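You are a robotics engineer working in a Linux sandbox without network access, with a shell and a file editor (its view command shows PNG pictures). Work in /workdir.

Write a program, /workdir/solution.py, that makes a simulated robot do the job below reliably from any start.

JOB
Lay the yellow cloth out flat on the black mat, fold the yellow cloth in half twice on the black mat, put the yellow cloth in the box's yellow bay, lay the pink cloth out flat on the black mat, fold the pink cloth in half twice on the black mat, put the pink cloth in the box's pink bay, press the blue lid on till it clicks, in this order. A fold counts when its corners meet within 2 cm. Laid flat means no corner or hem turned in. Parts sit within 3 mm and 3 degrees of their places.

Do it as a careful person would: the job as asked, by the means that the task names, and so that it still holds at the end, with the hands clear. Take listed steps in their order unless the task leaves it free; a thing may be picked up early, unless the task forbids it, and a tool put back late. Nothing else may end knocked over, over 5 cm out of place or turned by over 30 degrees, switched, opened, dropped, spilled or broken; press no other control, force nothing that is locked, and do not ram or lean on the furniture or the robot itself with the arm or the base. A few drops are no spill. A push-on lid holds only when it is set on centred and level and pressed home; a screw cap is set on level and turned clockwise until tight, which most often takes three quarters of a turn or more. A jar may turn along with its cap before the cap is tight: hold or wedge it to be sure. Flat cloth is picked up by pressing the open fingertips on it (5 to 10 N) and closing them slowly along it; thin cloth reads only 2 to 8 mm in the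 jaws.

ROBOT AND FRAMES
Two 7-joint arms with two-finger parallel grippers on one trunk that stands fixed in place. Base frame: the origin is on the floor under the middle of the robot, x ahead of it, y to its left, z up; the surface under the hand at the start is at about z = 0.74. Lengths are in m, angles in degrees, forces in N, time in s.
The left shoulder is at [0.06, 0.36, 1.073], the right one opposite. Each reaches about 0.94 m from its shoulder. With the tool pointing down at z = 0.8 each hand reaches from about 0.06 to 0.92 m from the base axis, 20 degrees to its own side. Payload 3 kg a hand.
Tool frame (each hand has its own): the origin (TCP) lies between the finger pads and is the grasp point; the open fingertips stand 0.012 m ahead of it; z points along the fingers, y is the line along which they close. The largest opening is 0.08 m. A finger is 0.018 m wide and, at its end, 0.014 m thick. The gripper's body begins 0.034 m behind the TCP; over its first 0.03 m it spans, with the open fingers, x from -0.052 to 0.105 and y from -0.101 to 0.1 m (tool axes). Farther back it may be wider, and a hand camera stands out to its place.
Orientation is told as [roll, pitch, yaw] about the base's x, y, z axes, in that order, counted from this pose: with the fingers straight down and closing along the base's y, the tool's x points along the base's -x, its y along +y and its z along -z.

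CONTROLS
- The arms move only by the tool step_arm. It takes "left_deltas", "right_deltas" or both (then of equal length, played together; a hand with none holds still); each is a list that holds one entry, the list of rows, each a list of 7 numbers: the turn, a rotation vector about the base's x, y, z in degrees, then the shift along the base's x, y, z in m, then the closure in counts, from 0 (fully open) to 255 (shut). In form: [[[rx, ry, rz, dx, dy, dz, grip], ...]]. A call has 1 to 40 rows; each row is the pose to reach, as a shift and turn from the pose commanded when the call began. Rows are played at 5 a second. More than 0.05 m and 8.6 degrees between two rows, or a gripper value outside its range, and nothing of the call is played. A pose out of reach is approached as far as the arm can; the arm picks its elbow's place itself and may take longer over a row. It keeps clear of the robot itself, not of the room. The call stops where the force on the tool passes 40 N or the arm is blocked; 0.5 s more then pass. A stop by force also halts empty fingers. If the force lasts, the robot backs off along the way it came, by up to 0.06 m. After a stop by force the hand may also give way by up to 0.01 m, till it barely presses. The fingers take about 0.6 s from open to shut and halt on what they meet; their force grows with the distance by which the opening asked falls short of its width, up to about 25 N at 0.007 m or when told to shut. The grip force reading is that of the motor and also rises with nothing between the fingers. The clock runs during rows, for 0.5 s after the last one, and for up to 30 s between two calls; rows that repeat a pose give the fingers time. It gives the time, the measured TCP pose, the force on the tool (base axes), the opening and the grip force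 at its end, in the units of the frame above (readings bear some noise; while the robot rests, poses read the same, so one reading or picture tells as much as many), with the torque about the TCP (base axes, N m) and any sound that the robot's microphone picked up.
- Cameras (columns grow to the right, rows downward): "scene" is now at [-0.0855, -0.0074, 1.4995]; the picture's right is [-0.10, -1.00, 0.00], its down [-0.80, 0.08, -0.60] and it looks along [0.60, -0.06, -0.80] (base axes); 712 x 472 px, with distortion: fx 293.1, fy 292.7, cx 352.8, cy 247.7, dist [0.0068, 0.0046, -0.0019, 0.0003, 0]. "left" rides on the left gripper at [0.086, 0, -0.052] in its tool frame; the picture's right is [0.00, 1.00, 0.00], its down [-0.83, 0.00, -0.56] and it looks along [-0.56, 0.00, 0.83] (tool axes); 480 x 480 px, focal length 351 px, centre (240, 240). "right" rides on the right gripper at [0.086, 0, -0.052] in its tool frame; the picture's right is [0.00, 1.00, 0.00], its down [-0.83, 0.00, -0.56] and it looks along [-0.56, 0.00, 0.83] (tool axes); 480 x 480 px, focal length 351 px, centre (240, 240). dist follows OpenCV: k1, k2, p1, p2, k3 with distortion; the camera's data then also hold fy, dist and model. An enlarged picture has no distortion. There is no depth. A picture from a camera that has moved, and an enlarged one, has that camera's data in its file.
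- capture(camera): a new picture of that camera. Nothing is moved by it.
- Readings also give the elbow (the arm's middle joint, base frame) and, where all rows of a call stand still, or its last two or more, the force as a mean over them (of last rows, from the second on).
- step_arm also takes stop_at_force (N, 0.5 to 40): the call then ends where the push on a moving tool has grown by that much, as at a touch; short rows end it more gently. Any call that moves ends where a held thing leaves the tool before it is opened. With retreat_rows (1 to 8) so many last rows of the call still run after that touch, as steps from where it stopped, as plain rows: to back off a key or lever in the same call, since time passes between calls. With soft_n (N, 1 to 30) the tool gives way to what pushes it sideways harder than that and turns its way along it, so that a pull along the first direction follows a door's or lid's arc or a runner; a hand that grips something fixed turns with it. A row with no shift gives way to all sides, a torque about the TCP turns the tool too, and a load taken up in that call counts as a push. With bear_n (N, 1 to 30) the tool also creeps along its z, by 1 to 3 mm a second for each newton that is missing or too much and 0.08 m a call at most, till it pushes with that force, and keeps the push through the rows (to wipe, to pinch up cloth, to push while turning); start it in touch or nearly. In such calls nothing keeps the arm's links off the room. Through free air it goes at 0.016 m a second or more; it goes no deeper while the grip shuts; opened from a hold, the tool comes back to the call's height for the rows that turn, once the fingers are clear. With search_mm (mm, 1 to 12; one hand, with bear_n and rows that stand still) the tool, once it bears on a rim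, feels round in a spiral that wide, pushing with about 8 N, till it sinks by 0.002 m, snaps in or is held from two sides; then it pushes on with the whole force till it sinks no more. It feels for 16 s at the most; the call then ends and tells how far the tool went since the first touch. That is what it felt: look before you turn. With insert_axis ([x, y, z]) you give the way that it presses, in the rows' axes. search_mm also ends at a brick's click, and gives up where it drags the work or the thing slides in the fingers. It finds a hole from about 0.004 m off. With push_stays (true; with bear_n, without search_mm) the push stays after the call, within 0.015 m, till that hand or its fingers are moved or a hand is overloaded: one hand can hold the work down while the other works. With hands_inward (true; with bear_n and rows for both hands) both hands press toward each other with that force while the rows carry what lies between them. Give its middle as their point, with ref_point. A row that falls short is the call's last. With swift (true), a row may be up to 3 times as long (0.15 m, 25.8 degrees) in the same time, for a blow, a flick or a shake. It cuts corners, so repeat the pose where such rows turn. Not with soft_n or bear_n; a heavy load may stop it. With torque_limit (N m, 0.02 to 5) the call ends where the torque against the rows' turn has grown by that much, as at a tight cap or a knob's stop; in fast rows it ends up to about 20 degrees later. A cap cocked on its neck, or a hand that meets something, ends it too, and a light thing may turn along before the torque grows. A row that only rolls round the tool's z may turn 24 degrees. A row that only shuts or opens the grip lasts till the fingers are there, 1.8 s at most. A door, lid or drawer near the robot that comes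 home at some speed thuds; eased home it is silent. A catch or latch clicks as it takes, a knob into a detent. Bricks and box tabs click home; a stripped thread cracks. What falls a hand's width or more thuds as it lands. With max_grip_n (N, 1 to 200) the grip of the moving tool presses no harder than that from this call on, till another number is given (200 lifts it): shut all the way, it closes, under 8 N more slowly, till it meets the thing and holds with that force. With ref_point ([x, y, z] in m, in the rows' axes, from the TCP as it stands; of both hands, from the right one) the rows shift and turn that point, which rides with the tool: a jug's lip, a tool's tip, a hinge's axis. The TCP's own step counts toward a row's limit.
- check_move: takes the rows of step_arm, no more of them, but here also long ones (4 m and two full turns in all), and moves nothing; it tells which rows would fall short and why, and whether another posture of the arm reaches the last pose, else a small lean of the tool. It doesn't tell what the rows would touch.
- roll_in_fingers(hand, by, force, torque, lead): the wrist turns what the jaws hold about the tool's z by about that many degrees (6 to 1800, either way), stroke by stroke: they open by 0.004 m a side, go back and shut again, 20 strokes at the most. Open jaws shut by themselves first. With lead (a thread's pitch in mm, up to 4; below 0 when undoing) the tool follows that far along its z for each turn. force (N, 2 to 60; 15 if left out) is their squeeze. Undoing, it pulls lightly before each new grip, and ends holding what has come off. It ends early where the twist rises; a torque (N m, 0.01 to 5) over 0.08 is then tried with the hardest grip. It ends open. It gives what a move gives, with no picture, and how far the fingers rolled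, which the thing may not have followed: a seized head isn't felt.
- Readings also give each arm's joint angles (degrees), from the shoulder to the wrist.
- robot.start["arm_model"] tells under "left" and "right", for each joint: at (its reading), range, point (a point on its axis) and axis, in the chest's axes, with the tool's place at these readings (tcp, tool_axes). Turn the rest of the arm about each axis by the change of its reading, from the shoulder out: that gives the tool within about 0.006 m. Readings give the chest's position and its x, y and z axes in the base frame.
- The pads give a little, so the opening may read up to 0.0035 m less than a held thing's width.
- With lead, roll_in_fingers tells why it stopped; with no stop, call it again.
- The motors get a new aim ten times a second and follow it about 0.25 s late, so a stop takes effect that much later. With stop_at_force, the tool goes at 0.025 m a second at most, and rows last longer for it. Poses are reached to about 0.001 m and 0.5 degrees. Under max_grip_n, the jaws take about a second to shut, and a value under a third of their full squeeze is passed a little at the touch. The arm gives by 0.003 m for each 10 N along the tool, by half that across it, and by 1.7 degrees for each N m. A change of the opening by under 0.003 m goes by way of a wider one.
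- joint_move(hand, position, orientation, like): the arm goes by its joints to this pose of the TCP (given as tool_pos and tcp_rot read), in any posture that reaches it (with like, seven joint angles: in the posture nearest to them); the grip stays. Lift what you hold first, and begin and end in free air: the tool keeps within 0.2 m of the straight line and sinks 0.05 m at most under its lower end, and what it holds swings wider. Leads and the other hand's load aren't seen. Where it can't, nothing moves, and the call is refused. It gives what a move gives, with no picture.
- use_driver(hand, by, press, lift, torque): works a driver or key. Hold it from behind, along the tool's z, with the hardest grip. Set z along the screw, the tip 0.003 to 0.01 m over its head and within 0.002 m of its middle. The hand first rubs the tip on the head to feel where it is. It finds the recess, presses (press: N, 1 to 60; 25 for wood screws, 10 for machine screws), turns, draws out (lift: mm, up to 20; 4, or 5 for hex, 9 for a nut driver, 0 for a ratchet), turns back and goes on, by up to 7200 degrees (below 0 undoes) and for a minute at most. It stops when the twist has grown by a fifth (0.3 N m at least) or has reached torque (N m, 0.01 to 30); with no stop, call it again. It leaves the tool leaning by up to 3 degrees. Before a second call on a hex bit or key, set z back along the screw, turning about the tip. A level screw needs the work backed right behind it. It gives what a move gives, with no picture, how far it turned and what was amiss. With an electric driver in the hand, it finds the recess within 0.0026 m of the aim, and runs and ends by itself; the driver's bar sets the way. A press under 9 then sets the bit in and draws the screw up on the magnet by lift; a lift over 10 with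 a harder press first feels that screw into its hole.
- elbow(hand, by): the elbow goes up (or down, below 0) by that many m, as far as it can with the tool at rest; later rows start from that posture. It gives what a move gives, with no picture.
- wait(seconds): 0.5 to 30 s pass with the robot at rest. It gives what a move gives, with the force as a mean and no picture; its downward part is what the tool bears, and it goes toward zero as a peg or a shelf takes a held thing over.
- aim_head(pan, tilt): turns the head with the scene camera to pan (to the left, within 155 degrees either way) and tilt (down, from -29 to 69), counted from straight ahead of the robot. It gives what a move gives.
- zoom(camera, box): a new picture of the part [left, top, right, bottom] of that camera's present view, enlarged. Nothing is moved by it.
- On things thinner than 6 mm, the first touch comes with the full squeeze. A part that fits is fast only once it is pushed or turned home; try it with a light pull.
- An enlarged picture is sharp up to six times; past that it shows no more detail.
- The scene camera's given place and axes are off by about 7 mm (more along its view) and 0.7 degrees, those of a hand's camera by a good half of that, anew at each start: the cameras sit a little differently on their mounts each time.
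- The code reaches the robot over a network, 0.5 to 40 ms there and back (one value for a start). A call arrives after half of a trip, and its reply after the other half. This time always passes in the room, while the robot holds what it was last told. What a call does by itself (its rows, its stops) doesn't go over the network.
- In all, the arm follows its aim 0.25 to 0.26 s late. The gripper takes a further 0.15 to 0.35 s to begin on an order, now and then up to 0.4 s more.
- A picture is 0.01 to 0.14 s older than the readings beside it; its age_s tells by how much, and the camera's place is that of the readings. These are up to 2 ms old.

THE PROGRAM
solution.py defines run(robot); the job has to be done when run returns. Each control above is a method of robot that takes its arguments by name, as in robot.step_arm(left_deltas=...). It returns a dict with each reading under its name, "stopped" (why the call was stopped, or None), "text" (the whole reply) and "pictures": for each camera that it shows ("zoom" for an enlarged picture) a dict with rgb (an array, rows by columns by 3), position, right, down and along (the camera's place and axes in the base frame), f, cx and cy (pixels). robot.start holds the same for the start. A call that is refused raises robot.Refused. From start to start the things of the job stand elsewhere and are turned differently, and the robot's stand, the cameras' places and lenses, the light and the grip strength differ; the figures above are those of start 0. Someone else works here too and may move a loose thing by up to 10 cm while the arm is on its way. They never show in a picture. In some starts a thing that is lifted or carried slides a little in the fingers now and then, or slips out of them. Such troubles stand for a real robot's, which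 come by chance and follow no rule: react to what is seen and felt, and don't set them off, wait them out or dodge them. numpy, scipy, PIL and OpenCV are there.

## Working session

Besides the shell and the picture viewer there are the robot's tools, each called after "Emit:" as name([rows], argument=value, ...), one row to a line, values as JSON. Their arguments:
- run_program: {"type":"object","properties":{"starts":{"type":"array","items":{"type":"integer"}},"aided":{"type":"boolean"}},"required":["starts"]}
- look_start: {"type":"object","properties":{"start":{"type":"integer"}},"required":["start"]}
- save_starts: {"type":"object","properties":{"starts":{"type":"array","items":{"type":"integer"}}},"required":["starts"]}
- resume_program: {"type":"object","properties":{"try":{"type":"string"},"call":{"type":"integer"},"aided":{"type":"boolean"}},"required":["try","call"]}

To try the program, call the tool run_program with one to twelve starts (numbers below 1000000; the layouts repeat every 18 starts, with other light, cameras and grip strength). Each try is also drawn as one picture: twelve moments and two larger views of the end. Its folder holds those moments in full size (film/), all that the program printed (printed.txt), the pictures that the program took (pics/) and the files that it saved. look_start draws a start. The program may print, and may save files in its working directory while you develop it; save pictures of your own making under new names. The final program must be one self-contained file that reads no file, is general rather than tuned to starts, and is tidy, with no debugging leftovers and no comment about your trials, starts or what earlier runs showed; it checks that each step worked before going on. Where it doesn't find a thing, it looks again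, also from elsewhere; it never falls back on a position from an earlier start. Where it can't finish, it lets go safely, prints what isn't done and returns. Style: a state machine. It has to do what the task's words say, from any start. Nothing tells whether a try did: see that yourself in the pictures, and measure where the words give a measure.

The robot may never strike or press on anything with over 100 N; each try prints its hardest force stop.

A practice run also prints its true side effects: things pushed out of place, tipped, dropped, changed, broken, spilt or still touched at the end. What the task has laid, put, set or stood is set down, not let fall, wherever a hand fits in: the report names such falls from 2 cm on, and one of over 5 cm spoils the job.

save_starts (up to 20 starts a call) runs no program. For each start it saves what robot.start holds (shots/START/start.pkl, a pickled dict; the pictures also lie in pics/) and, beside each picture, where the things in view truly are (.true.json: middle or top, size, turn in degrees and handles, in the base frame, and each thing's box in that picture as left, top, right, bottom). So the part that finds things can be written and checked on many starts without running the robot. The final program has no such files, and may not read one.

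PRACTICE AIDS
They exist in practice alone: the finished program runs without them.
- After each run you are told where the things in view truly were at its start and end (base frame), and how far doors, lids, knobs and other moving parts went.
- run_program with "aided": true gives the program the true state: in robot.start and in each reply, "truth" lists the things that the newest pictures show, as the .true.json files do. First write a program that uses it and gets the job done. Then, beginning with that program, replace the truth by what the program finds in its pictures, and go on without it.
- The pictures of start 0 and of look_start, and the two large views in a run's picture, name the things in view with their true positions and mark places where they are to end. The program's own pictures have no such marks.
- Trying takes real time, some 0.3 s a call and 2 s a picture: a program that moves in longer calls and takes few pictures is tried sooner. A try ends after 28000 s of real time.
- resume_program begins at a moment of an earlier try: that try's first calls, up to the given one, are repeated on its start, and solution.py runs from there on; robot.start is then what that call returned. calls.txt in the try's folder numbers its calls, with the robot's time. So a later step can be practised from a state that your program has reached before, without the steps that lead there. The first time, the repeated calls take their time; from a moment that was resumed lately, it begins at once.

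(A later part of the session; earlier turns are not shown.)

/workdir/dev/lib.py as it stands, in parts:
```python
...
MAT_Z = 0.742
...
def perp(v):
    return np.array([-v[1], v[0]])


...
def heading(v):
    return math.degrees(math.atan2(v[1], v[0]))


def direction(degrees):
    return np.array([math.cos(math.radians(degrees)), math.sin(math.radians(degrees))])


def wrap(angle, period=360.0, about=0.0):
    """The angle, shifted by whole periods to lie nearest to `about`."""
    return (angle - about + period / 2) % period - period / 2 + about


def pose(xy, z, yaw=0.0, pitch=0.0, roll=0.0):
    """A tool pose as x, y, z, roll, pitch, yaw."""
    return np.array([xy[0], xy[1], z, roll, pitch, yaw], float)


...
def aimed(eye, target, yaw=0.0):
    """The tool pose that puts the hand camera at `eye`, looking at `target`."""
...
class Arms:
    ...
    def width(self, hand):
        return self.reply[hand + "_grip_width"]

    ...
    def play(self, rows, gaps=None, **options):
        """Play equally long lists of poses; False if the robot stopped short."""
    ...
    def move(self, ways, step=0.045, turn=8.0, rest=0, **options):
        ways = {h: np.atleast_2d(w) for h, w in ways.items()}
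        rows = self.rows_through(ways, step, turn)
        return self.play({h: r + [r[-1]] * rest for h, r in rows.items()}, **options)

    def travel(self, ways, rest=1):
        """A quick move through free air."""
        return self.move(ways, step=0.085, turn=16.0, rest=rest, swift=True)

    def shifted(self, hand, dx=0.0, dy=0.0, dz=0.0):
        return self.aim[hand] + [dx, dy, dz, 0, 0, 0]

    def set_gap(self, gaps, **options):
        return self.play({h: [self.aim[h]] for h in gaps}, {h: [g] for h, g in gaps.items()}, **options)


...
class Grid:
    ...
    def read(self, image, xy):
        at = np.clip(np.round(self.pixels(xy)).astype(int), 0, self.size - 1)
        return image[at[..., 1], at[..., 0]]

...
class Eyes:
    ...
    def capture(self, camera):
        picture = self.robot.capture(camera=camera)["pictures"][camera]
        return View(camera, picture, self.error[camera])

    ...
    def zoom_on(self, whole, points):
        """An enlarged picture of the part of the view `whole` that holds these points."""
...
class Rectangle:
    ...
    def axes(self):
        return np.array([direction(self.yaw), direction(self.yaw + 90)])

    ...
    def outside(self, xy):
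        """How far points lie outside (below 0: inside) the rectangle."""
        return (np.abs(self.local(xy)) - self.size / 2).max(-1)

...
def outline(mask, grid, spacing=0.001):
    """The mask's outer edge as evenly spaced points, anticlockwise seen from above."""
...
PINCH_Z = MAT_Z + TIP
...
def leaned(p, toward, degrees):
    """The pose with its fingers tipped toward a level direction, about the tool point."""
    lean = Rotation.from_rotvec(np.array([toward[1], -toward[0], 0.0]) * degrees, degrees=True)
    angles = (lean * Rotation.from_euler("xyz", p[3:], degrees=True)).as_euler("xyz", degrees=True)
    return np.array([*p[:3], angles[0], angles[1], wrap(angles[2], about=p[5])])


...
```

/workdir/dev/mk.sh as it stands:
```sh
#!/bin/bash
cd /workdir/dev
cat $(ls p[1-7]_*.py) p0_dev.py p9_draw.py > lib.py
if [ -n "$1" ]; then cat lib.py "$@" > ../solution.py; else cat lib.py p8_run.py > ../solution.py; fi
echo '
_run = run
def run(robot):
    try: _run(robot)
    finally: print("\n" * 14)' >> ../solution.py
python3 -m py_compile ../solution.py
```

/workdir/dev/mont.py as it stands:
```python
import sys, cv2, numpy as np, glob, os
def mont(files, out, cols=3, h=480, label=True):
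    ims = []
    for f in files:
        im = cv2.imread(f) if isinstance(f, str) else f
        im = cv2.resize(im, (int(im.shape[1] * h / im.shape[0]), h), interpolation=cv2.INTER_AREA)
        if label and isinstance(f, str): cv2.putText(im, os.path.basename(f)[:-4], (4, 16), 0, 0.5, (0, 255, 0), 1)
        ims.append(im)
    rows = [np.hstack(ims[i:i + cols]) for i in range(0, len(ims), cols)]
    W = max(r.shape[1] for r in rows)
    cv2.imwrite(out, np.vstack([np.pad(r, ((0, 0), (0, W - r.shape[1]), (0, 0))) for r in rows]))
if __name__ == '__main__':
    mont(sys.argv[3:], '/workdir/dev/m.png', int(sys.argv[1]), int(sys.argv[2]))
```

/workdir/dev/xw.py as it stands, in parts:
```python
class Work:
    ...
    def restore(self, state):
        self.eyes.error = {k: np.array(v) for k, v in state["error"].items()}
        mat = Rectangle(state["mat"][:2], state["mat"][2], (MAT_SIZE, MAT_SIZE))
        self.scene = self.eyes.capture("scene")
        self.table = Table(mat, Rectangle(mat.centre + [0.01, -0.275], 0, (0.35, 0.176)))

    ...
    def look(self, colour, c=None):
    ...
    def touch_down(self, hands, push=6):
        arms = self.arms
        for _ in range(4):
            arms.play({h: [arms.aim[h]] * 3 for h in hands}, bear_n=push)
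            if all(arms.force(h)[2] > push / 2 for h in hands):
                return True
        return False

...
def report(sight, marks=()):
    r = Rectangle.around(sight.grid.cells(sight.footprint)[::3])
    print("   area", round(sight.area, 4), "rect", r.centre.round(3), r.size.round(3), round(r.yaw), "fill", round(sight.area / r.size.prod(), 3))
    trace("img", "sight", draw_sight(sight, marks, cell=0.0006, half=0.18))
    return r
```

View /workdir/dev/m.png

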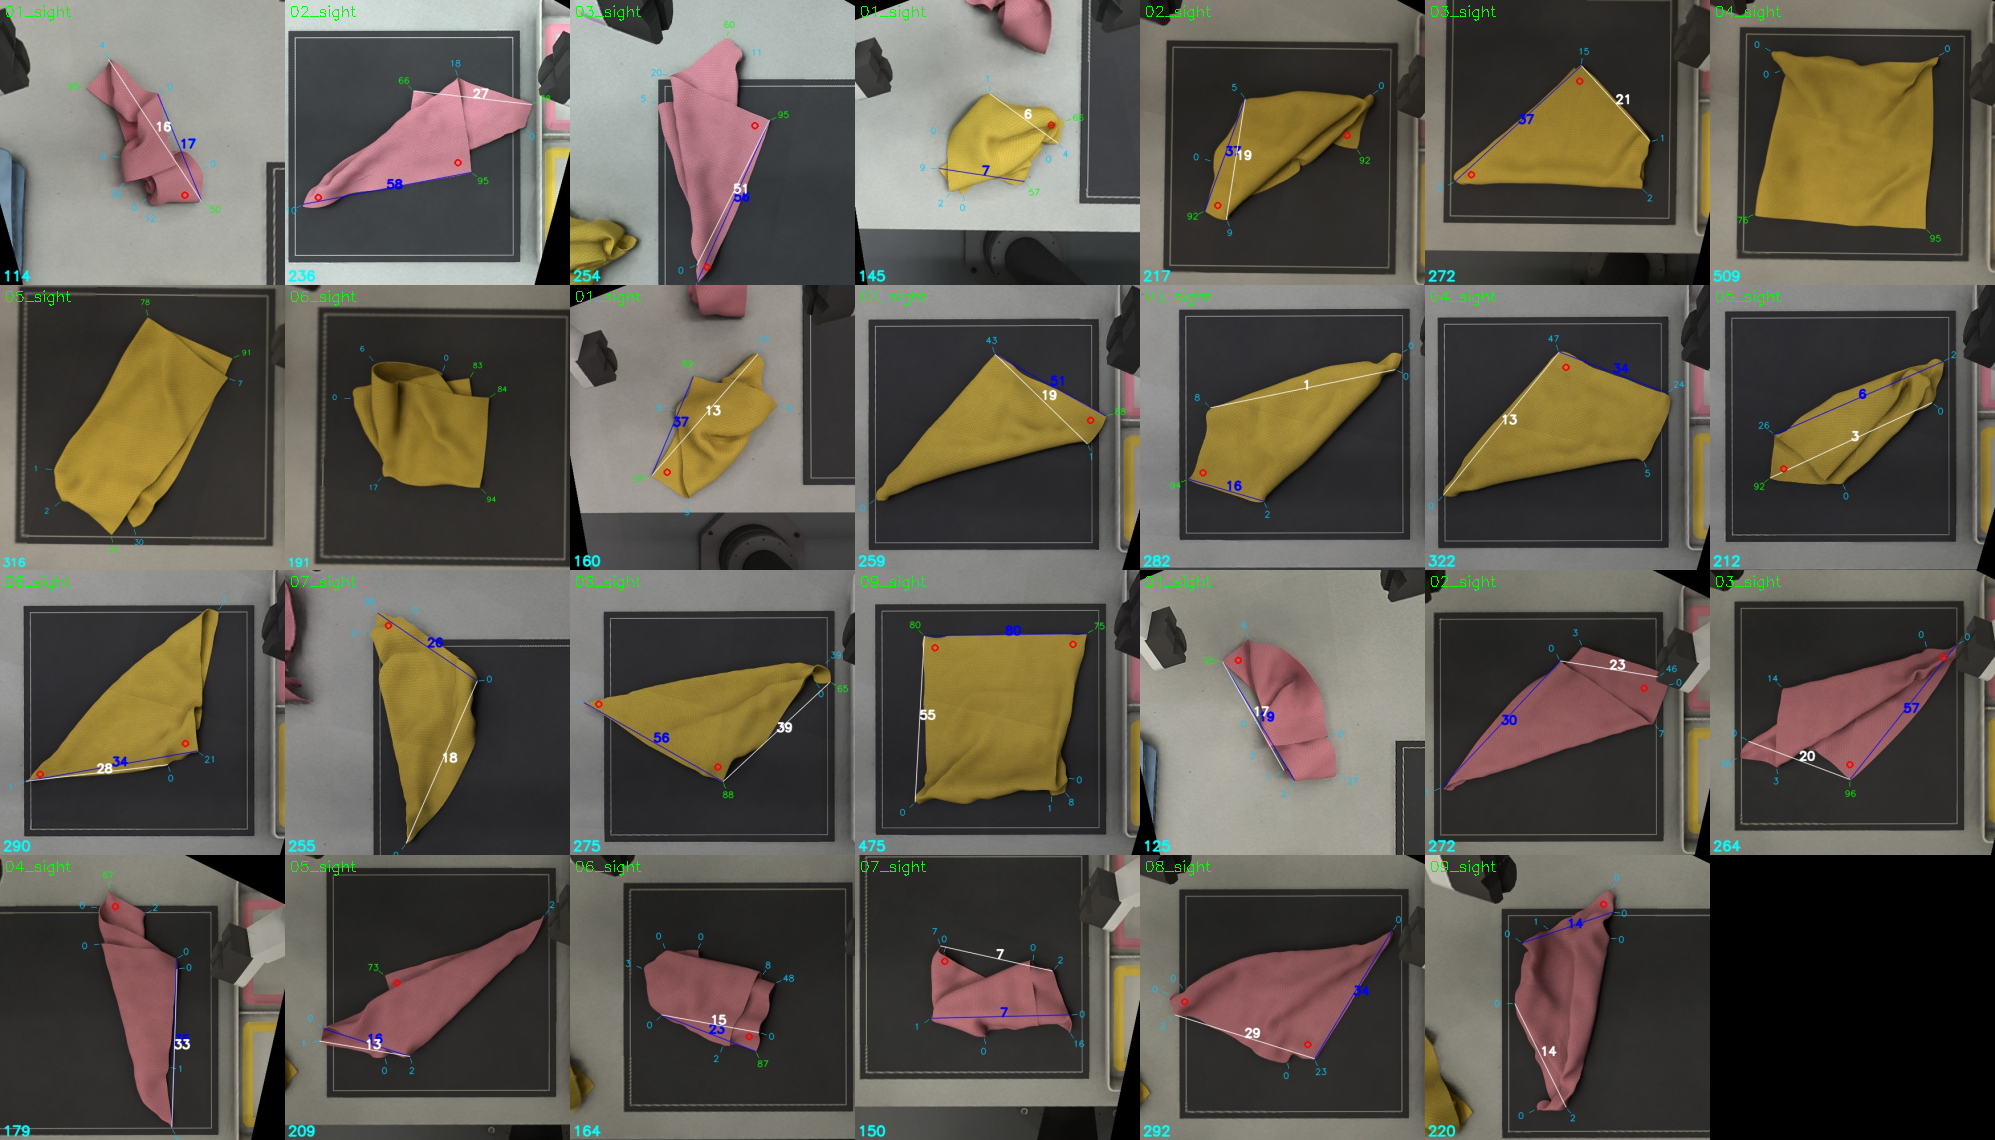

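```bash
cd /workdir/runs; for s in 3 4 16; do grep -B5 -A1 'widths \[.*,' 010_start$s/printed.txt | grep -v 'CYCLE\|push\|option' | sed 's/stops so far.*//; s/{.swift.: True}//' | cut -c1-175 | head -21; echo; done; grep -h STOP 010_start*/printed.txt | grep -v 'as much as' | cut -c1-260; python3 ../dev/mont.py 3 380 010_start5/snap*
```

```text
   . t=45.9 L [0.521, 0.089, 0.826] [0, 0, -64] F[0, 0, -1] w0.0396 g0 R [0.568, -0.106, 0.826] [0, 0, 54] F[0, -1, 0] w0.0400 g0   
   . t=47.2 L [0.52, 0.09, 0.761] [0, 0, -64] F[1, 0, 0] w0.0396 g0 R [0.569, -0.106, 0.762] [0, 0, 54] F[0, 1, 0] w0.0400 g0   
   . t=48.3 L [0.52, 0.09, 0.754] [0, 0, -64] F[-1, 4, 5] w0.0397 g0 R [0.569, -0.106, 0.757] [0, 0, 54] F[-1, 0, 3] w0.0398 g0 {'bear_n': 6}  
   . t=49.4 L [0.52, 0.09, 0.754] [0, 0, -64] F[1, 0, 0] w0.0018 g25 R [0.57, -0.106, 0.757] [0, 0, 54] F[0, 0, 1] w0.0000 g19 {'bear_n': 6} STOP:stopped in row 1 (left hand):
   . t=50.7 L [0.52, 0.09, 0.754] [0, 0, -64] F[-2, 2, 5] w0.0018 g25 R [0.57, -0.106, 0.756] [0, 0, 54] F[-1, -2, 6] w0.0000 g19 {'bear_n': 6}  
   widths [0.0018, 0.0]
   . t=53.4 L [0.784, 0.069, 1.027] [2, -5, -45] F[0, -1, 0] w0.0018 g25 R [0.784, -0.13, 1.028] [0, 0, 75] F[0, 0, 1] w0.0000 g20   

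   . t=152.9 L [0.567, 0.207, 0.827] [0, 0, -65] F[1, 0, -1] w0.0398 g0 R [0.611, 0.003, 0.831] [0, 0, 54] F[0, 0, 0] w0.0401 g0  
   . t=154.2 L [0.567, 0.205, 0.76] [0, 0, -65] F[0, 0, 1] w0.0398 g0 R [0.612, 0.001, 0.763] [0, 0, 54] F[0, 0, 0] w0.0401 g0  
   . t=155.3 L [0.567, 0.206, 0.754] [0, 0, -65] F[-2, 1, 5] w0.0400 g0 R [0.612, 0.001, 0.758] [0, 0, 54] F[-1, 1, 4] w0.0401 g0 {'bear_n': 6} 
   . t=156.3 L [0.567, 0.205, 0.755] [0, 0, -65] F[0, -1, 0] w0.0194 g3 R [0.613, 0.0, 0.758] [0, 0, 54] F[0, 0, 1] w0.0098 g0 {'bear_n': 6} STOP:stopped in row 1 (left hand):
   . t=158.4 L [0.568, 0.206, 0.754] [0, 0, -65] F[-1, 1, 5] w0.0028 g27 R [0.614, 0.0, 0.757] [0, -1, 54] F[0, -1, 6] w0.0004 g1 {'bear_n': 6}  
   widths [0.0028, 0.0004]
   . t=161.1 L [0.835, 0.171, 1.026] [5, -8, -45] F[1, 0, 0] w0.0028 g28 R [0.836, -0.034, 1.028] [-16, -12, 77] F[0, 1, 1] w0.0001 g0   
--
   . t=202.5 L [0.674, 0.235, 0.827] [0, 0, -98] F[0, -1, 1] w0.0398 g0 R [0.585, 0.068, 0.827] [0, 0, 20] F[0, -1, 1] w0.0399 g0   
   . t=203.9 L [0.674, 0.234, 0.758] [0, 0, -97] F[0, 0, -1] w0.0398 g0 R [0.585, 0.068, 0.76] [0, 0, 20] F[-1, 0, 0] w0.0399 g0   
   . t=205.0 L [0.674, 0.235, 0.754] [0, 0, -97] F[-2, 1, 3] w0.0399 g1 R [0.586, 0.069, 0.757] [0, 0, 20] F[-1, 0, 4] w0.0400 g0 {'bear_n': 6}  
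   . t=206.0 L [0.674, 0.235, 0.755] [0, 0, -97] F[0, 0, 1] w0.0254 g1 R [0.587, 0.068, 0.757] [0, 0, 20] F[0, 0, 3] w0.0018 g27 {'bear_n': 6} STOP:stopped in row 1 (left hand
   . t=208.1 L [0.675, 0.235, 0.754] [0, 0, -97] F[-2, 0, 5] w0.0025 g27 R [0.587, 0.068, 0.757] [0, 0, 20] F[-1, -1, 6] w0.0018 g27 {'bear_n': 6}  
   widths [0.0025, 0.0018]
   . t=210.9 L [0.835, 0.162, 1.027] [8, -4, -75] F[0, 0, 1] w0.0025 g28 R [0.833, -0.024, 1.027] [-9, -22, 47] F[-1, 0, -1] w0.0018 g27   
--
   . t=230.9 L [0.743, 0.144, 0.83] [0, 0, 42] F[0, 0, -1] w0.0396 g0 R [0.751, -0.048, 0.83] [0, 0, 121] F[1, -1, 0] w0.0399 g0   
   . t=233.0 L [0.743, 0.144, 0.766] [0, 0, 42] F[-1, 0, 0] w0.0396 g0 R [0.75, -0.05, 0.764] [0, 0, 121] F[0, 0, 0] w0.0399 g0   
   . t=234.1 L [0.744, 0.144, 0.758] [0, 0, 42] F[0, 0, 0] w0.0396 g0 R [0.75, -0.05, 0.757] [0, 0, 121] F[0, 0, 1] w0.0399 g1 {'bear_n': 6}  
   . t=236.0 L [0.744, 0.144, 0.756] [0, 0, 42] F[-4, 1, 10] w0.0396 g0 R [0.751, -0.049, 0.756] [0, 0, 121] F[1, 1, 4] w0.0388 g1 {'bear_n': 6}  
   . t=242.2 L [0.744, 0.143, 0.756] [0, 0, 43] F[-2, 0, 7] w0.0027 g6 R [0.751, -0.049, 0.756] [0, 0, 121] F[-1, -1, 6] w0.0025 g27 {'bear_n': 6}  

   . t=79.1 L [0.424, 0.117, 0.826] [0, 0, -2] F[2, 0, 0] w0.0396 g0 R [0.577, -0.014, 0.829] [0, 0, 121] F[0, 0, 0] w0.0400 g0  
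   . t=80.5 L [0.425, 0.117, 0.76] [0, 0, -2] F[0, 0, 0] w0.0396 g0 R [0.576, -0.014, 0.763] [0, 0, 121] F[-1, 0, 0] w0.0400 g0  
   . t=81.6 L [0.425, 0.117, 0.756] [0, 0, -2] F[1, 0, 1] w0.0396 g0 R [0.577, -0.014, 0.756] [0, 0, 121] F[-1, -1, 1] w0.0400 g0 {'bear_n': 6} 
   . t=82.7 L [0.425, 0.117, 0.756] [0, 0, -2] F[-6, 2, 19] w0.0396 g0 R [0.577, -0.014, 0.756] [0, 0, 121] F[-4, -3, 9] w0.0403 g0 {'bear_n': 6} 
   . t=88.9 L [0.425, 0.117, 0.756] [0, 0, -2] F[-1, 0, 5] w0.0011 g0 R [0.578, -0.013, 0.756] [0, 0, 121] F[-2, 0, 10] w0.0031 g7 {'bear_n': 6} 
   widths [0.0011, 0.0031]
   . t=91.6 L [0.686, 0.218, 1.03] [0, 0, -45] F[0, 0, 0] w0.0000 g31 R [0.684, 0.021, 1.027] [0, 0, 75] F[0, 0, -1] w0.0031 g6  
--
   . t=214.7 L [0.496, 0.271, 0.826] [0, 0, -114] F[0, 0, 1] w0.0401 g0 R [0.436, 0.099, 0.827] [0, 0, 24] F[1, 0, 0] w0.0399 g0  
   . t=216.8 L [0.496, 0.272, 0.761] [0, 0, -114] F[0, 0, 0] w0.0401 g0 R [0.435, 0.098, 0.76] [0, 0, 24] F[0, -1, 0] w0.0397 g0  
   . t=217.9 L [0.497, 0.272, 0.757] [1, 0, -114] F[0, 1, 6] w0.0400 g0 R [0.435, 0.099, 0.757] [0, 0, 24] F[0, -1, 5] w0.0396 g0 {'bear_n': 6} 
   . t=224.1 L [0.498, 0.27, 0.757] [1, 0, -114] F[3, -1, 5] w0.0030 g40 R [0.435, 0.1, 0.757] [0, 0, 24] F[-2, 2, 6] w0.0007 g1 {'bear_n': 6} 
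   widths [0.003, 0.0007]
   . t=227.4 L [0.683, 0.21, 1.026] [0, 0, -75] F[0, 0, 0] w0.0033 g40 R [0.686, 0.027, 1.026] [0, 0, 45] F[0, 0, 1] w0.0007 g0  

   . t=23.6 L [0.71, 0.253, 0.752] [0, 0, 60] F[0, 0, 0] w0.0018 g25 R [0.449, -0.417, 1.08] [0, 0, 0] F[0, 0, 0] w0.0801 g0 {'bear_n': 6} STOP:stopped in row 1 (left hand): the force on the tool passed its limit at 40 N (the readings are from after the stop);
   . t=49.4 L [0.52, 0.09, 0.754] [0, 0, -64] F[1, 0, 0] w0.0018 g25 R [0.57, -0.106, 0.757] [0, 0, 54] F[0, 0, 1] w0.0000 g19 {'bear_n': 6} STOP:stopped in row 1 (left hand): the force on the tool passed its limit at 40 N (the readings are from after the stop
   . t=156.3 L [0.567, 0.205, 0.755] [0, 0, -65] F[0, -1, 0] w0.0194 g3 R [0.613, 0.0, 0.758] [0, 0, 54] F[0, 0, 1] w0.0098 g0 {'bear_n': 6} STOP:stopped in row 1 (left hand): the force on the tool passed its limit at 40 N (the readings are from after the stop
   . t=206.0 L [0.674, 0.235, 0.755] [0, 0, -97] F[0, 0, 1] w0.0254 g1 R [0.587, 0.068, 0.757] [0, 0, 20] F[0, 0, 3] w0.0018 g27 {'bear_n': 6} STOP:stopped in row 1 (left hand): the force on the tool passed its limit at 40 N (the readings are from after the st
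   . t=80.5 L [0.451, 0.144, 0.754] [0, 0, -66] F[-1, 2, 6] w0.0026 g44 R [0.581, -0.007, 0.758] [0, 0, 172] F[1, -1, 2] w0.0132 g0 {'bear_n': 6} STOP:stopped in row 1 (left hand): the force on the tool passed its limit at 40 N (the readings are from after the
   . t=134.6 L [0.552, 0.066, 0.758] [0, -15, -121] F[1, 0, 2] w0.0396 g0 R [0.5, -0.024, 0.758] [0, -15, 59] F[-1, 0, 2] w0.0399 g0 {'bear_n': 6} STOP:stopped in row 3 (right hand): the force on the tool passed its limit at 40 N (the readings are from after t
```

View /workdir/dev/m.png

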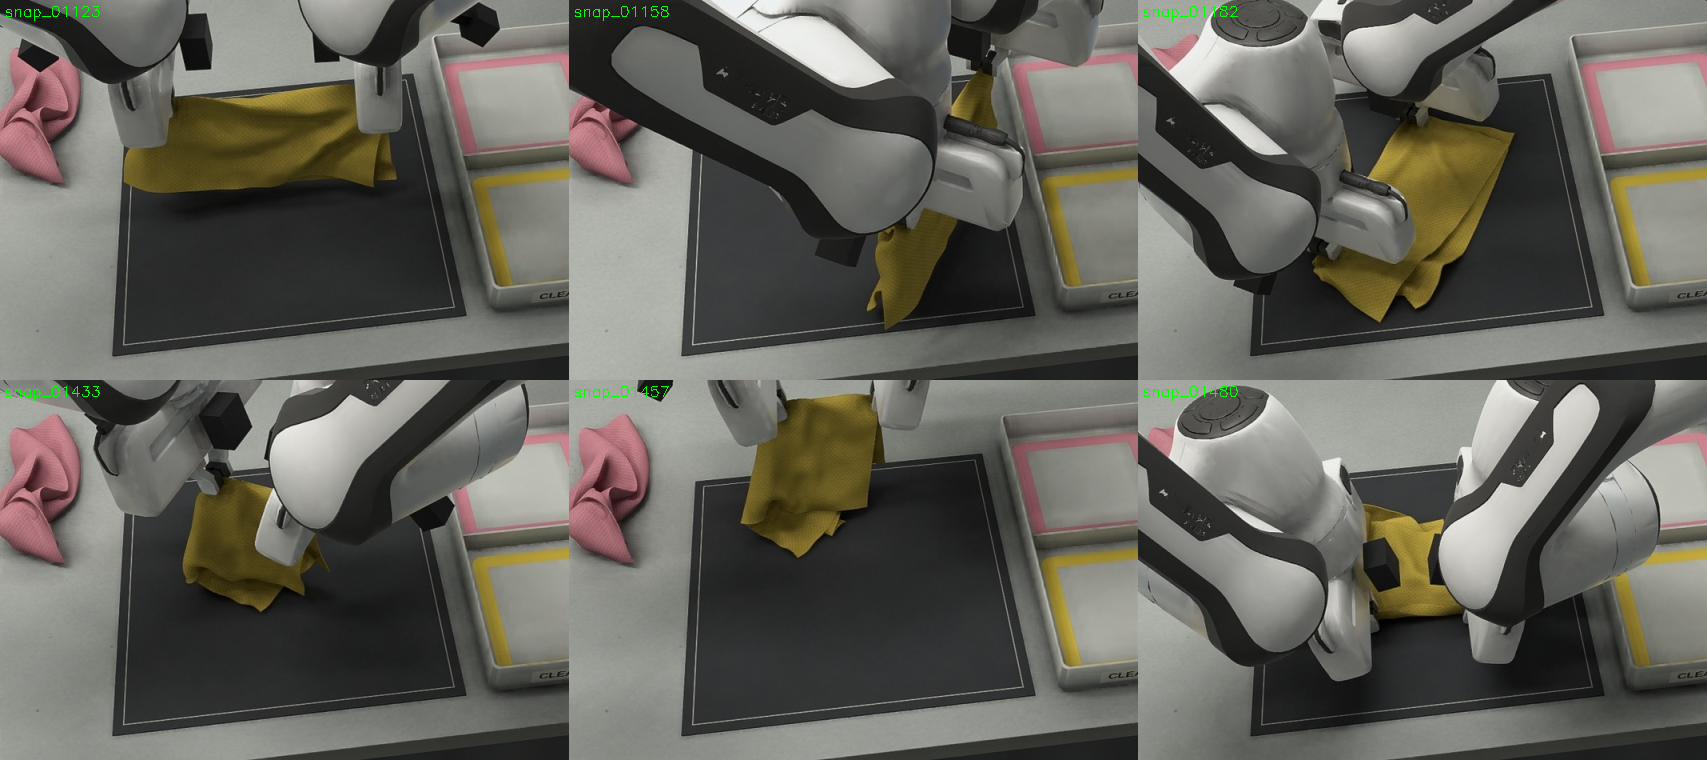

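```bash
cd /workdir/runs; grep -n 'FLAT\|FOLD\|saved\|STATE' 010_start5/printed.txt | cut -c1-400; grep -B1 'saved 0[45]' 010_start5/printed.txt | cut -c1-30; grep step_arm 010_start5/calls.txt | tr '\n' ';' | sed 's/ s step_arm//g'
```

```text
5:STATE {'error': {'scene': [-0.01166, -0.00152, 0.00619, -0.01867, -0.01388, 0.00905], 'left': [0.00301, 0.00325, 0.00423, 0.00202, 0.00764, 0.0181], 'right': [-0.00191, 0.00136, -0.00673, 0.00031, -0.00043, 0.0127]}, 'mat': [0.5455, 0.0205, -0.66]}
8:saved 01_sight real 16
22:saved 02_sight real 57
42:saved 03_sight real 109
63:saved 04_sight real 154
65:FLAT 3
66:FOLD phi -4 span 0.193
79:saved 05_sight real 201
81:FOLD phi -31 span 0.105
96:saved 06_sight real 251
   . t=95.3 L [0.568, 0.14, 1.
saved 04_sight real 154
--
   . t=123.5 L [0.566, 0.14, 1
saved 05_sight real 201
1 1.9;4 4.9;7 7.3;10 9.5;14 11.2;18 16.8;19 18.1;20 19.2;21 25.4;22 27.2;23 29.3;24 32.2;25 33.3;26 34.4;27 36.3;36 43.1;37 44.4;38 45.5;39 51.6;40 54.1;41 56.6;42 58.5;44 61.1;45 62.4;46 64.2;47 67.1;58 75.2;59 75.9;60 77.2;61 78.3;62 79.5;63 80.5;64 81.8;65 84.6;66 85.6;67 87.5;69 90.1;70 91.4;71 92.6;72 95.3;83 101.0;84 102.3;85 103.4;86 104.5;87 110.7;88 112.3;90 115.8;92 118.2;94 119.3;95 120.6;96 123.5;105 130.1;106 131.4;107 132.5;108 133.7;109 134.6;110 135.7;111 141.8;112 143.3;114 145.7;116 148.0;118 149.6;119 150.7;120 153.1;
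```

```bash
cd /workdir/dev; cat > e8.py <<'E'
STATE = {'error': {'scene': [-0.01166, -0.00152, 0.00619, -0.01867, -0.01388, 0.00905], 'left': [0.00301, 0.00325, 0.00423, 0.00202, 0.00764, 0.0181], 'right': [-0.00191, 0.00136, -0.00673, 0.00031, -0.00043, 0.0127]}, 'mat': [0.5455, 0.0205, -0.66]}
def watch(w, cam, target, name, half=0.05):
    whole = w.wholes[cam] = w.wholes.get(cam) or w.eyes.capture(cam)
    v = w.eyes.zoom_on(whole, np.array(target) + np.array(list(itertools.product((-half, half), (-half, half), (0, 0.03)))))
    cv2.imwrite("w_%s.jpg" % name, v.rgb[..., ::-1])

def trial(w, name, p, gap, push, steps, **opt):
    arms = w.arms; h = "left"; t = [*p[:2], MAT_Z]
    print("TRIAL", name, gap, push, steps, opt)
    arms.gap[h] = gap
    arms.travel({h: p + [0, 0, 0.045, 0, 0, 0]}, rest=0)
    arms.play({h: [p + [0, 0, dz, 0, 0, 0] for dz in (0.024, 0.014, 0.009)]})
    w.touch_down([h], push)
    gaps = list(np.linspace(gap, 0, steps + 1)[1:])
    arms.play({h: [arms.aim[h]] * steps}, {h: gaps}, bear_n=push, **opt)
    watch(w, "right", t, name + "a")
    arms.move({h: arms.shifted(h, dz=0.035)}, step=0.02)
    watch(w, "right", t, name + "b")
    arms.move({h: arms.shifted(h, dz=-0.03)}, step=0.015)
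    w.touch_down([h], 5)
    arms.play({h: [arms.aim[h]]}, {h: [gap + 0.005]}, bear_n=5)
    arms.move({h: arms.shifted(h, dz=0.05)})
    watch(w, "right", t, name + "c")

def run(robot):
    w = Work(robot); w.restore(STATE); w.wholes = {}
    s = w.look("yellow"); r = report(s)
    if s.area < 0.025 or r.size.min() > 0.16: return
    short = int(np.argmin(r.size)); out = r.axes[short] * np.sign(r.axes[short] @ direction(-120)); along = perp(out)
    hem = r.centre + out * (r.size[short] / 2 - 0.034)
    w.arms.travel({"left": pose(hem, 0.9, heading(out)), "right": aimed([*(hem + out * 0.27), MAT_Z + 0.19], [*hem, MAT_Z], heading(-out))})
    for name, off, gap, push, steps, opt in [("1", 0.0, 0.04, 6, 1, {}), ("2", 0.05, 0.04, 12, 8, {}), ("3", -0.04, 0.04, 6, 1, dict(max_grip_n=20)), ("4", 0.0, 0.07, 8, 10, dict(max_grip_n=200))]:
        trial(w, name, pose(hem + along * off, PINCH_Z, heading(out)), gap, push, steps, **opt)
E
./mk.sh xw.py xf.py e8.py
```

```text
(no output)
```

Emit:
resume_program(try="010_start5", call=96)

```text
start 5: the program ran to its end; ended at 188 s after 63 calls; force stops 0; side effects: none; picture: runs/011_start5/film.png
truly, at the start (base frame, m): yellow cloth middle [0.465, 0.298, 0.761]; black mat top [0.545, 0.02, 0.742], turned -90.0 degrees; box's yellow bay top [0.467, -0.255, 0.744], turned -90.0 degrees; pink cloth middle [0.687, 0.281, 0.758]; box's pink bay top [0.642, -0.255, 0.744], turned -90.0 degrees; blue lid middle [0.563, -0.49, 0.757], turned 86.0 degrees; grey wipe box middle [0.555, -0.255, 0.76], turned -90.0 degrees
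truly, at the end (base frame, m): yellow cloth middle [0.529, 0.022, 0.746]; black mat top [0.545, 0.02, 0.742], turned -90.0 degrees; box's yellow bay top [0.467, -0.255, 0.744], turned -90.0 degrees; pink cloth middle [0.687, 0.281, 0.758]; box's pink bay top [0.642, -0.255, 0.744], turned -90.0 degrees; blue lid middle [0.563, -0.49, 0.757], turned 86.0 degrees; grey wipe box middle [0.555, -0.255, 0.76], turned -90.0 degrees
4, 0.019, 0.76] [0, 0, -124] F[0, 0, 1] w0.0400 g0 R [0.413, -0.146, 0.915] [0, -21, 57] F[1, 1, 0] w0.0795 g0  
   . t=167.1 L [0.474, 0.019, 0.757] [0, 0, -124] F[-1, 1, 5] w0.0400 g0 R [0.413, -0.146, 0.915] [0, -21, 57] F[0, 0, 0] w0.0795 g0 {'bear_n': 6} 
   . t=170.0 L [0.475, 0.018, 0.756] [0, 0, -124] F[1, -1, 7] w0.0023 g43 R [0.413, -0.146, 0.915] [0, -21, 57] F[0, 1, 1] w0.0795 g0 {'bear_n': 6, 'max_grip_n': 20} 
   . t=170.9 L [0.474, 0.02, 0.789] [0, 0, -124] F[1, 0, 0] w0.0024 g22 R [0.414, -0.146, 0.915] [0, -21, 57] F[1, 0, 0] w0.0795 g0  
   . t=172.1 L [0.474, 0.02, 0.759] [0, 0, -124] F[-1, 0, 0] w0.0024 g22 R [0.413, -0.146, 0.915] [0, -21, 57] F[0, 0, -1] w0.0795 g0  
   . t=173.2 L [0.474, 0.019, 0.757] [0, 0, -124] F[-1, 1, 4] w0.0024 g22 R [0.413, -0.146, 0.915] [0, -21, 57] F[0, 0, 0] w0.0795 g0 {'bear_n': 5} 
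   . t=174.8 L [0.475, 0.019, 0.757] [0, -1, -124] F[1, 0, 5] w0.0446 g0 R [0.413, -0.146, 0.915] [0, -21, 57] F[1, 0, 0] w0.0795 g0 {'bear_n': 5} 
   . t=175.8 L [0.475, 0.02, 0.806] [0, 0, -124] F[1, 1, -1] w0.0446 g0 R [0.413, -0.146, 0.915] [0, -21, 57] F[0, 0, -1] w0.0795 g0  
TRIAL 4 0.07 8 10 {'max_grip_n': 200}
   . t=177.1 L [0.507, -0.002, 0.796] [0, 0, -123] F[1, 0, 0] w0.0698 g0 R [0.413, -0.146, 0.915] [0, -21, 57] F[1, 0, 0] w0.0795 g0 {'swift': True} 
   . t=178.2 L [0.507, -0.003, 0.761] [0, 0, -123] F[0, 0, 1] w0.0698 g0 R [0.413, -0.146, 0.915] [0, -21, 57] F[-1, -1, 1] w0.0795 g0  
   . t=179.2 L [0.507, -0.002, 0.757] [0, 0, -123] F[-2, 3, 8] w0.0698 g1 R [0.413, -0.146, 0.915] [0, -21, 57] F[0, 0, 0] w0.0795 g0 {'bear_n': 8} 
   . t=182.4 L [0.508, -0.003, 0.757] [0, 0, -124] F[0, -1, 8] w0.0026 g43 R [0.413, -0.146, 0.915] [0, -21, 57] F[1, 0, 0] w0.0795 g0 {'bear_n': 8, 'max_grip_n': 200} 
   . t=183.4 L [0.506, -0.002, 0.788] [0, 0, -124] F[-1, 0, 0] w0.0026 g43 R [0.413, -0.146, 0.915] [0, -21, 57] F[-1, 0, -1] w0.0795 g0  
   . t=184.6 L [0.506, -0.002, 0.758] [0, 0, -124] F[1, 1, 1] w0.0026 g43 R [0.413, -0.146, 0.915] [0, -21, 57] F[0, -1, 0] w0.0795 g0  
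   . t=185.7 L [0.506, -0.002, 0.757] [0, 0, -124] F[-1, 2, 5] w0.0026 g43 R [0.413, -0.146, 0.915] [0, -21, 57] F[0, 0, 0] w0.0795 g0 {'bear_n': 5} 
   . t=187.2 L [0.507, -0.002, 0.757] [0, 0, -124] F[0, -1, 3] w0.0749 g0 R [0.413, -0.146, 0.915] [0, -21, 57] F[0, 0, 1] w0.0795 g0 {'bear_n': 5} 
   . t=188.1 L [0.506, -0.002, 0.805] [0, 0, -124] F[-1, -1, 0] w0.0755 g0 R [0.414, -0.146, 0.915] [0, -21, 57] F[0, 0, 1] w0.0795 g0
```

```bash
cd /workdir/runs; python3 ../dev/mont.py 5 390 011_start5/*sight.jpg 011_start5/w_*; grep 'TRIAL\|bear_n' 011_start5/printed.txt | sed 's/R \[.*g0//' | cut -c1-100
```

```text
TRIAL 1 0.04 6 1 {}
   . t=137.9 L [0.509, -0.004, 0.757] [0, 0, -124] F[0, 1, 2] w0.0398 g0  {'bear_n': 6} 
   . t=139.1 L [0.509, -0.004, 0.756] [0, 0, -124] F[-2, 2, 8] w0.0398 g0  {'bear_n': 6} 
   . t=144.6 L [0.508, -0.004, 0.756] [0, 0, -124] F[-2, 1, 8] w0.0032 g6  {'bear_n': 6} 
   . t=147.9 L [0.508, -0.004, 0.764] [0, 0, -124] F[0, -2, 5] w0.0031 g7  {'bear_n': 5} 
   . t=149.7 L [0.508, -0.003, 0.761] [0, 0, -124] F[0, 0, 0] w0.0446 g0  {'bear_n': 5} 
TRIAL 2 0.04 12 8 {}
   . t=154.0 L [0.549, -0.031, 0.756] [0, 0, -123] F[-4, 4, 14] w0.0398 g0  {'bear_n': 12} 
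   . t=158.3 L [0.55, -0.032, 0.756] [0, 0, -123] F[-2, 3, 12] w0.0021 g42  {'bear_n': 12} 
   . t=161.5 L [0.55, -0.031, 0.756] [0, 0, -123] F[3, 0, 4] w0.0021 g43  {'bear_n': 5} 
   . t=162.6 L [0.549, -0.032, 0.756] [0, 0, -123] F[2, -1, 5] w0.0447 g0  {'bear_n': 5} 
TRIAL 3 0.04 6 1 {'max_grip_n': 20}
   . t=167.1 L [0.474, 0.019, 0.757] [0, 0, -124] F[-1, 1, 5] w0.0400 g0  {'bear_n': 6} 
   . t=170.0 L [0.475, 0.018, 0.756] [0, 0, -124] F[1, -1, 7] w0.0023 g43  {'bear_n': 6, 'max_grip_n
   . t=173.2 L [0.474, 0.019, 0.757] [0, 0, -124] F[-1, 1, 4] w0.0024 g22  {'bear_n': 5} 
   . t=174.8 L [0.475, 0.019, 0.757] [0, -1, -124] F[1, 0, 5] w0.0446 g0  {'bear_n': 5} 
TRIAL 4 0.07 8 10 {'max_grip_n': 200}
   . t=179.2 L [0.507, -0.002, 0.757] [0, 0, -123] F[-2, 3, 8] w0.0698 g1  {'bear_n': 8} 
   . t=182.4 L [0.508, -0.003, 0.757] [0, 0, -124] F[0, -1, 8] w0.0026 g43  {'bear_n': 8, 'max_grip_
   . t=185.7 L [0.506, -0.002, 0.757] [0, 0, -124] F[-1, 2, 5] w0.0026 g43  {'bear_n': 5} 
   . t=187.2 L [0.507, -0.002, 0.757] [0, 0, -124] F[0, -1, 3] w0.0749 g0  {'bear_n': 5} 
```

View /workdir/dev/m.png

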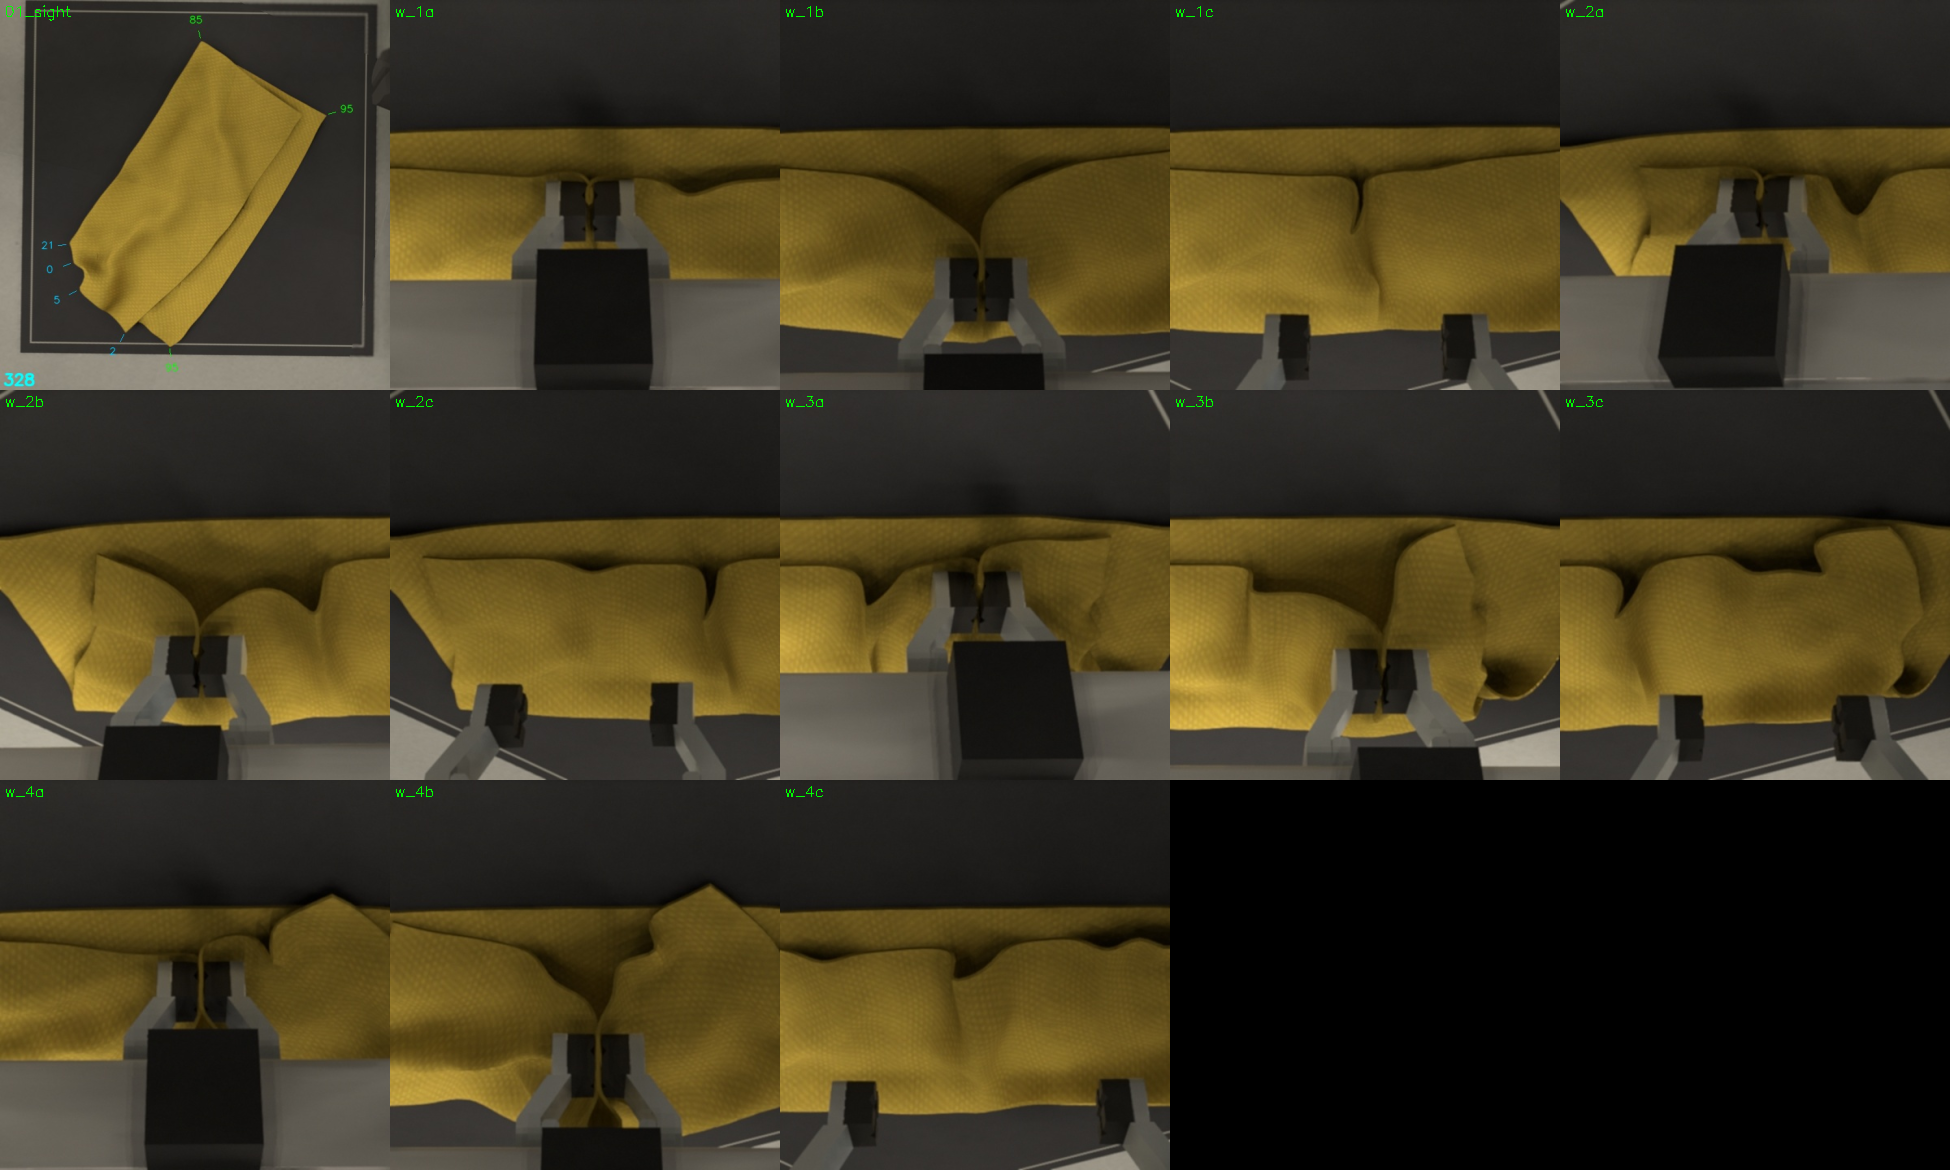

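```bash
cd /workdir/dev; python3 - <<'E'
s=open('e8.py').read()
s=s[:s.index('def trial')].replace('v.rgb[..., ::-1]','v.rgb[::-1, ::-1, ::-1]')
s+='''
def scoop(w, name, edge, out, reach, clear, roll, still, push=6, steps=8):
    """edge: point on the hem; inner finger's face `reach` inside, outer finger's face `clear` outside."""
    arms = w.arms; h = "left"; t = [*edge, MAT_Z]
    gap = reach + clear
    print("TRIAL", name, reach, clear, roll, still)
    p = leaned(pose(edge - out * (reach - clear) / 2, PINCH_Z + 0.001, wrap(heading(out) + 90, 180, -90)), -out, roll)
    arms.gap[h] = gap
    arms.travel({h: p + [0, 0, 0.045, 0, 0, 0]}, rest=0)
    arms.play({h: [p + [0, 0, dz, 0, 0, 0] for dz in (0.024, 0.014, 0.009)]})
    w.touch_down([h], push)
    gaps = np.linspace(gap, 0, steps + 1)[1:]
    rows = [arms.shifted(h, *(-out * still * (gap - g) / 2)) for g in gaps]
    arms.play({h: rows[:steps // 2]}, {h: list(gaps[:steps // 2])}, bear_n=push)
    watch(w, "right", t, name + "a")
    arms.play({h: rows[steps // 2:]}, {h: list(gaps[steps // 2:])}, bear_n=push)
    if arms.width(h) > 0.01: arms.set_gap({h: 0})
    watch(w, "right", t, name + "b")
    arms.move({h: arms.shifted(h, dz=0.035)}, step=0.02)
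    watch(w, "right", t, name + "c")
    arms.move({h: arms.shifted(h, *(out * gap * (1 + still) / 2), dz=-0.03)}, step=0.015)
    arms.set_gap({h: 0.03})
    arms.move({h: arms.shifted(h, dz=0.05)})
    watch(w, "right", t, name + "d")

def run(robot):
    w = Work(robot); w.restore(STATE); w.wholes = {}
    s = w.look("yellow"); r = report(s)
    short = int(np.argmin(r.size)); out = r.axes[short] * np.sign(r.axes[short] @ direction(-120)); along = perp(out)
    far = along * np.sign(along[0])
    pts = outline(s.footprint, s.grid)
    near = lambda q: pts[np.argmin(np.linalg.norm(pts - q, axis=1))]
    e1 = near(r.centre + far * 0.14 + out * 0.015)
    w.arms.travel({"left": pose(e1, 0.9, -30), "right": aimed([*(e1 + direction(-85) * 0.27), MAT_Z + 0.15], [*e1, MAT_Z], 95)})
    scoop(w, "1", e1, far, 0.025, 0.005, 2, 1)
    w.wholes = {}
    e2 = near(r.centre - out * 0.1 + far * 0.02)
    w.arms.travel({"left": pose(e2, 0.9, -30), "right": aimed([*(e2 + direction(-60) * 0.27), MAT_Z + 0.17], [*e2, MAT_Z], 120)})
    scoop(w, "2", e2, -out, 0.025, 0.005, 0, 0)
    w.wholes = {}
    e3 = near(r.centre + out * 0.1 - far * 0.03)
    w.arms.travel({"left": pose(e3, 0.9, -30), "right": aimed([*(e3 + direction(-60) * 0.27), MAT_Z + 0.17], [*e3, MAT_Z], 120)})
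    scoop(w, "3", e3, out, 0.045, -0.01, 1, 1)
'''
open('e9.py','w').write(s)
E
./mk.sh xw.py xf.py e9.py
```

```text
(no output)
```

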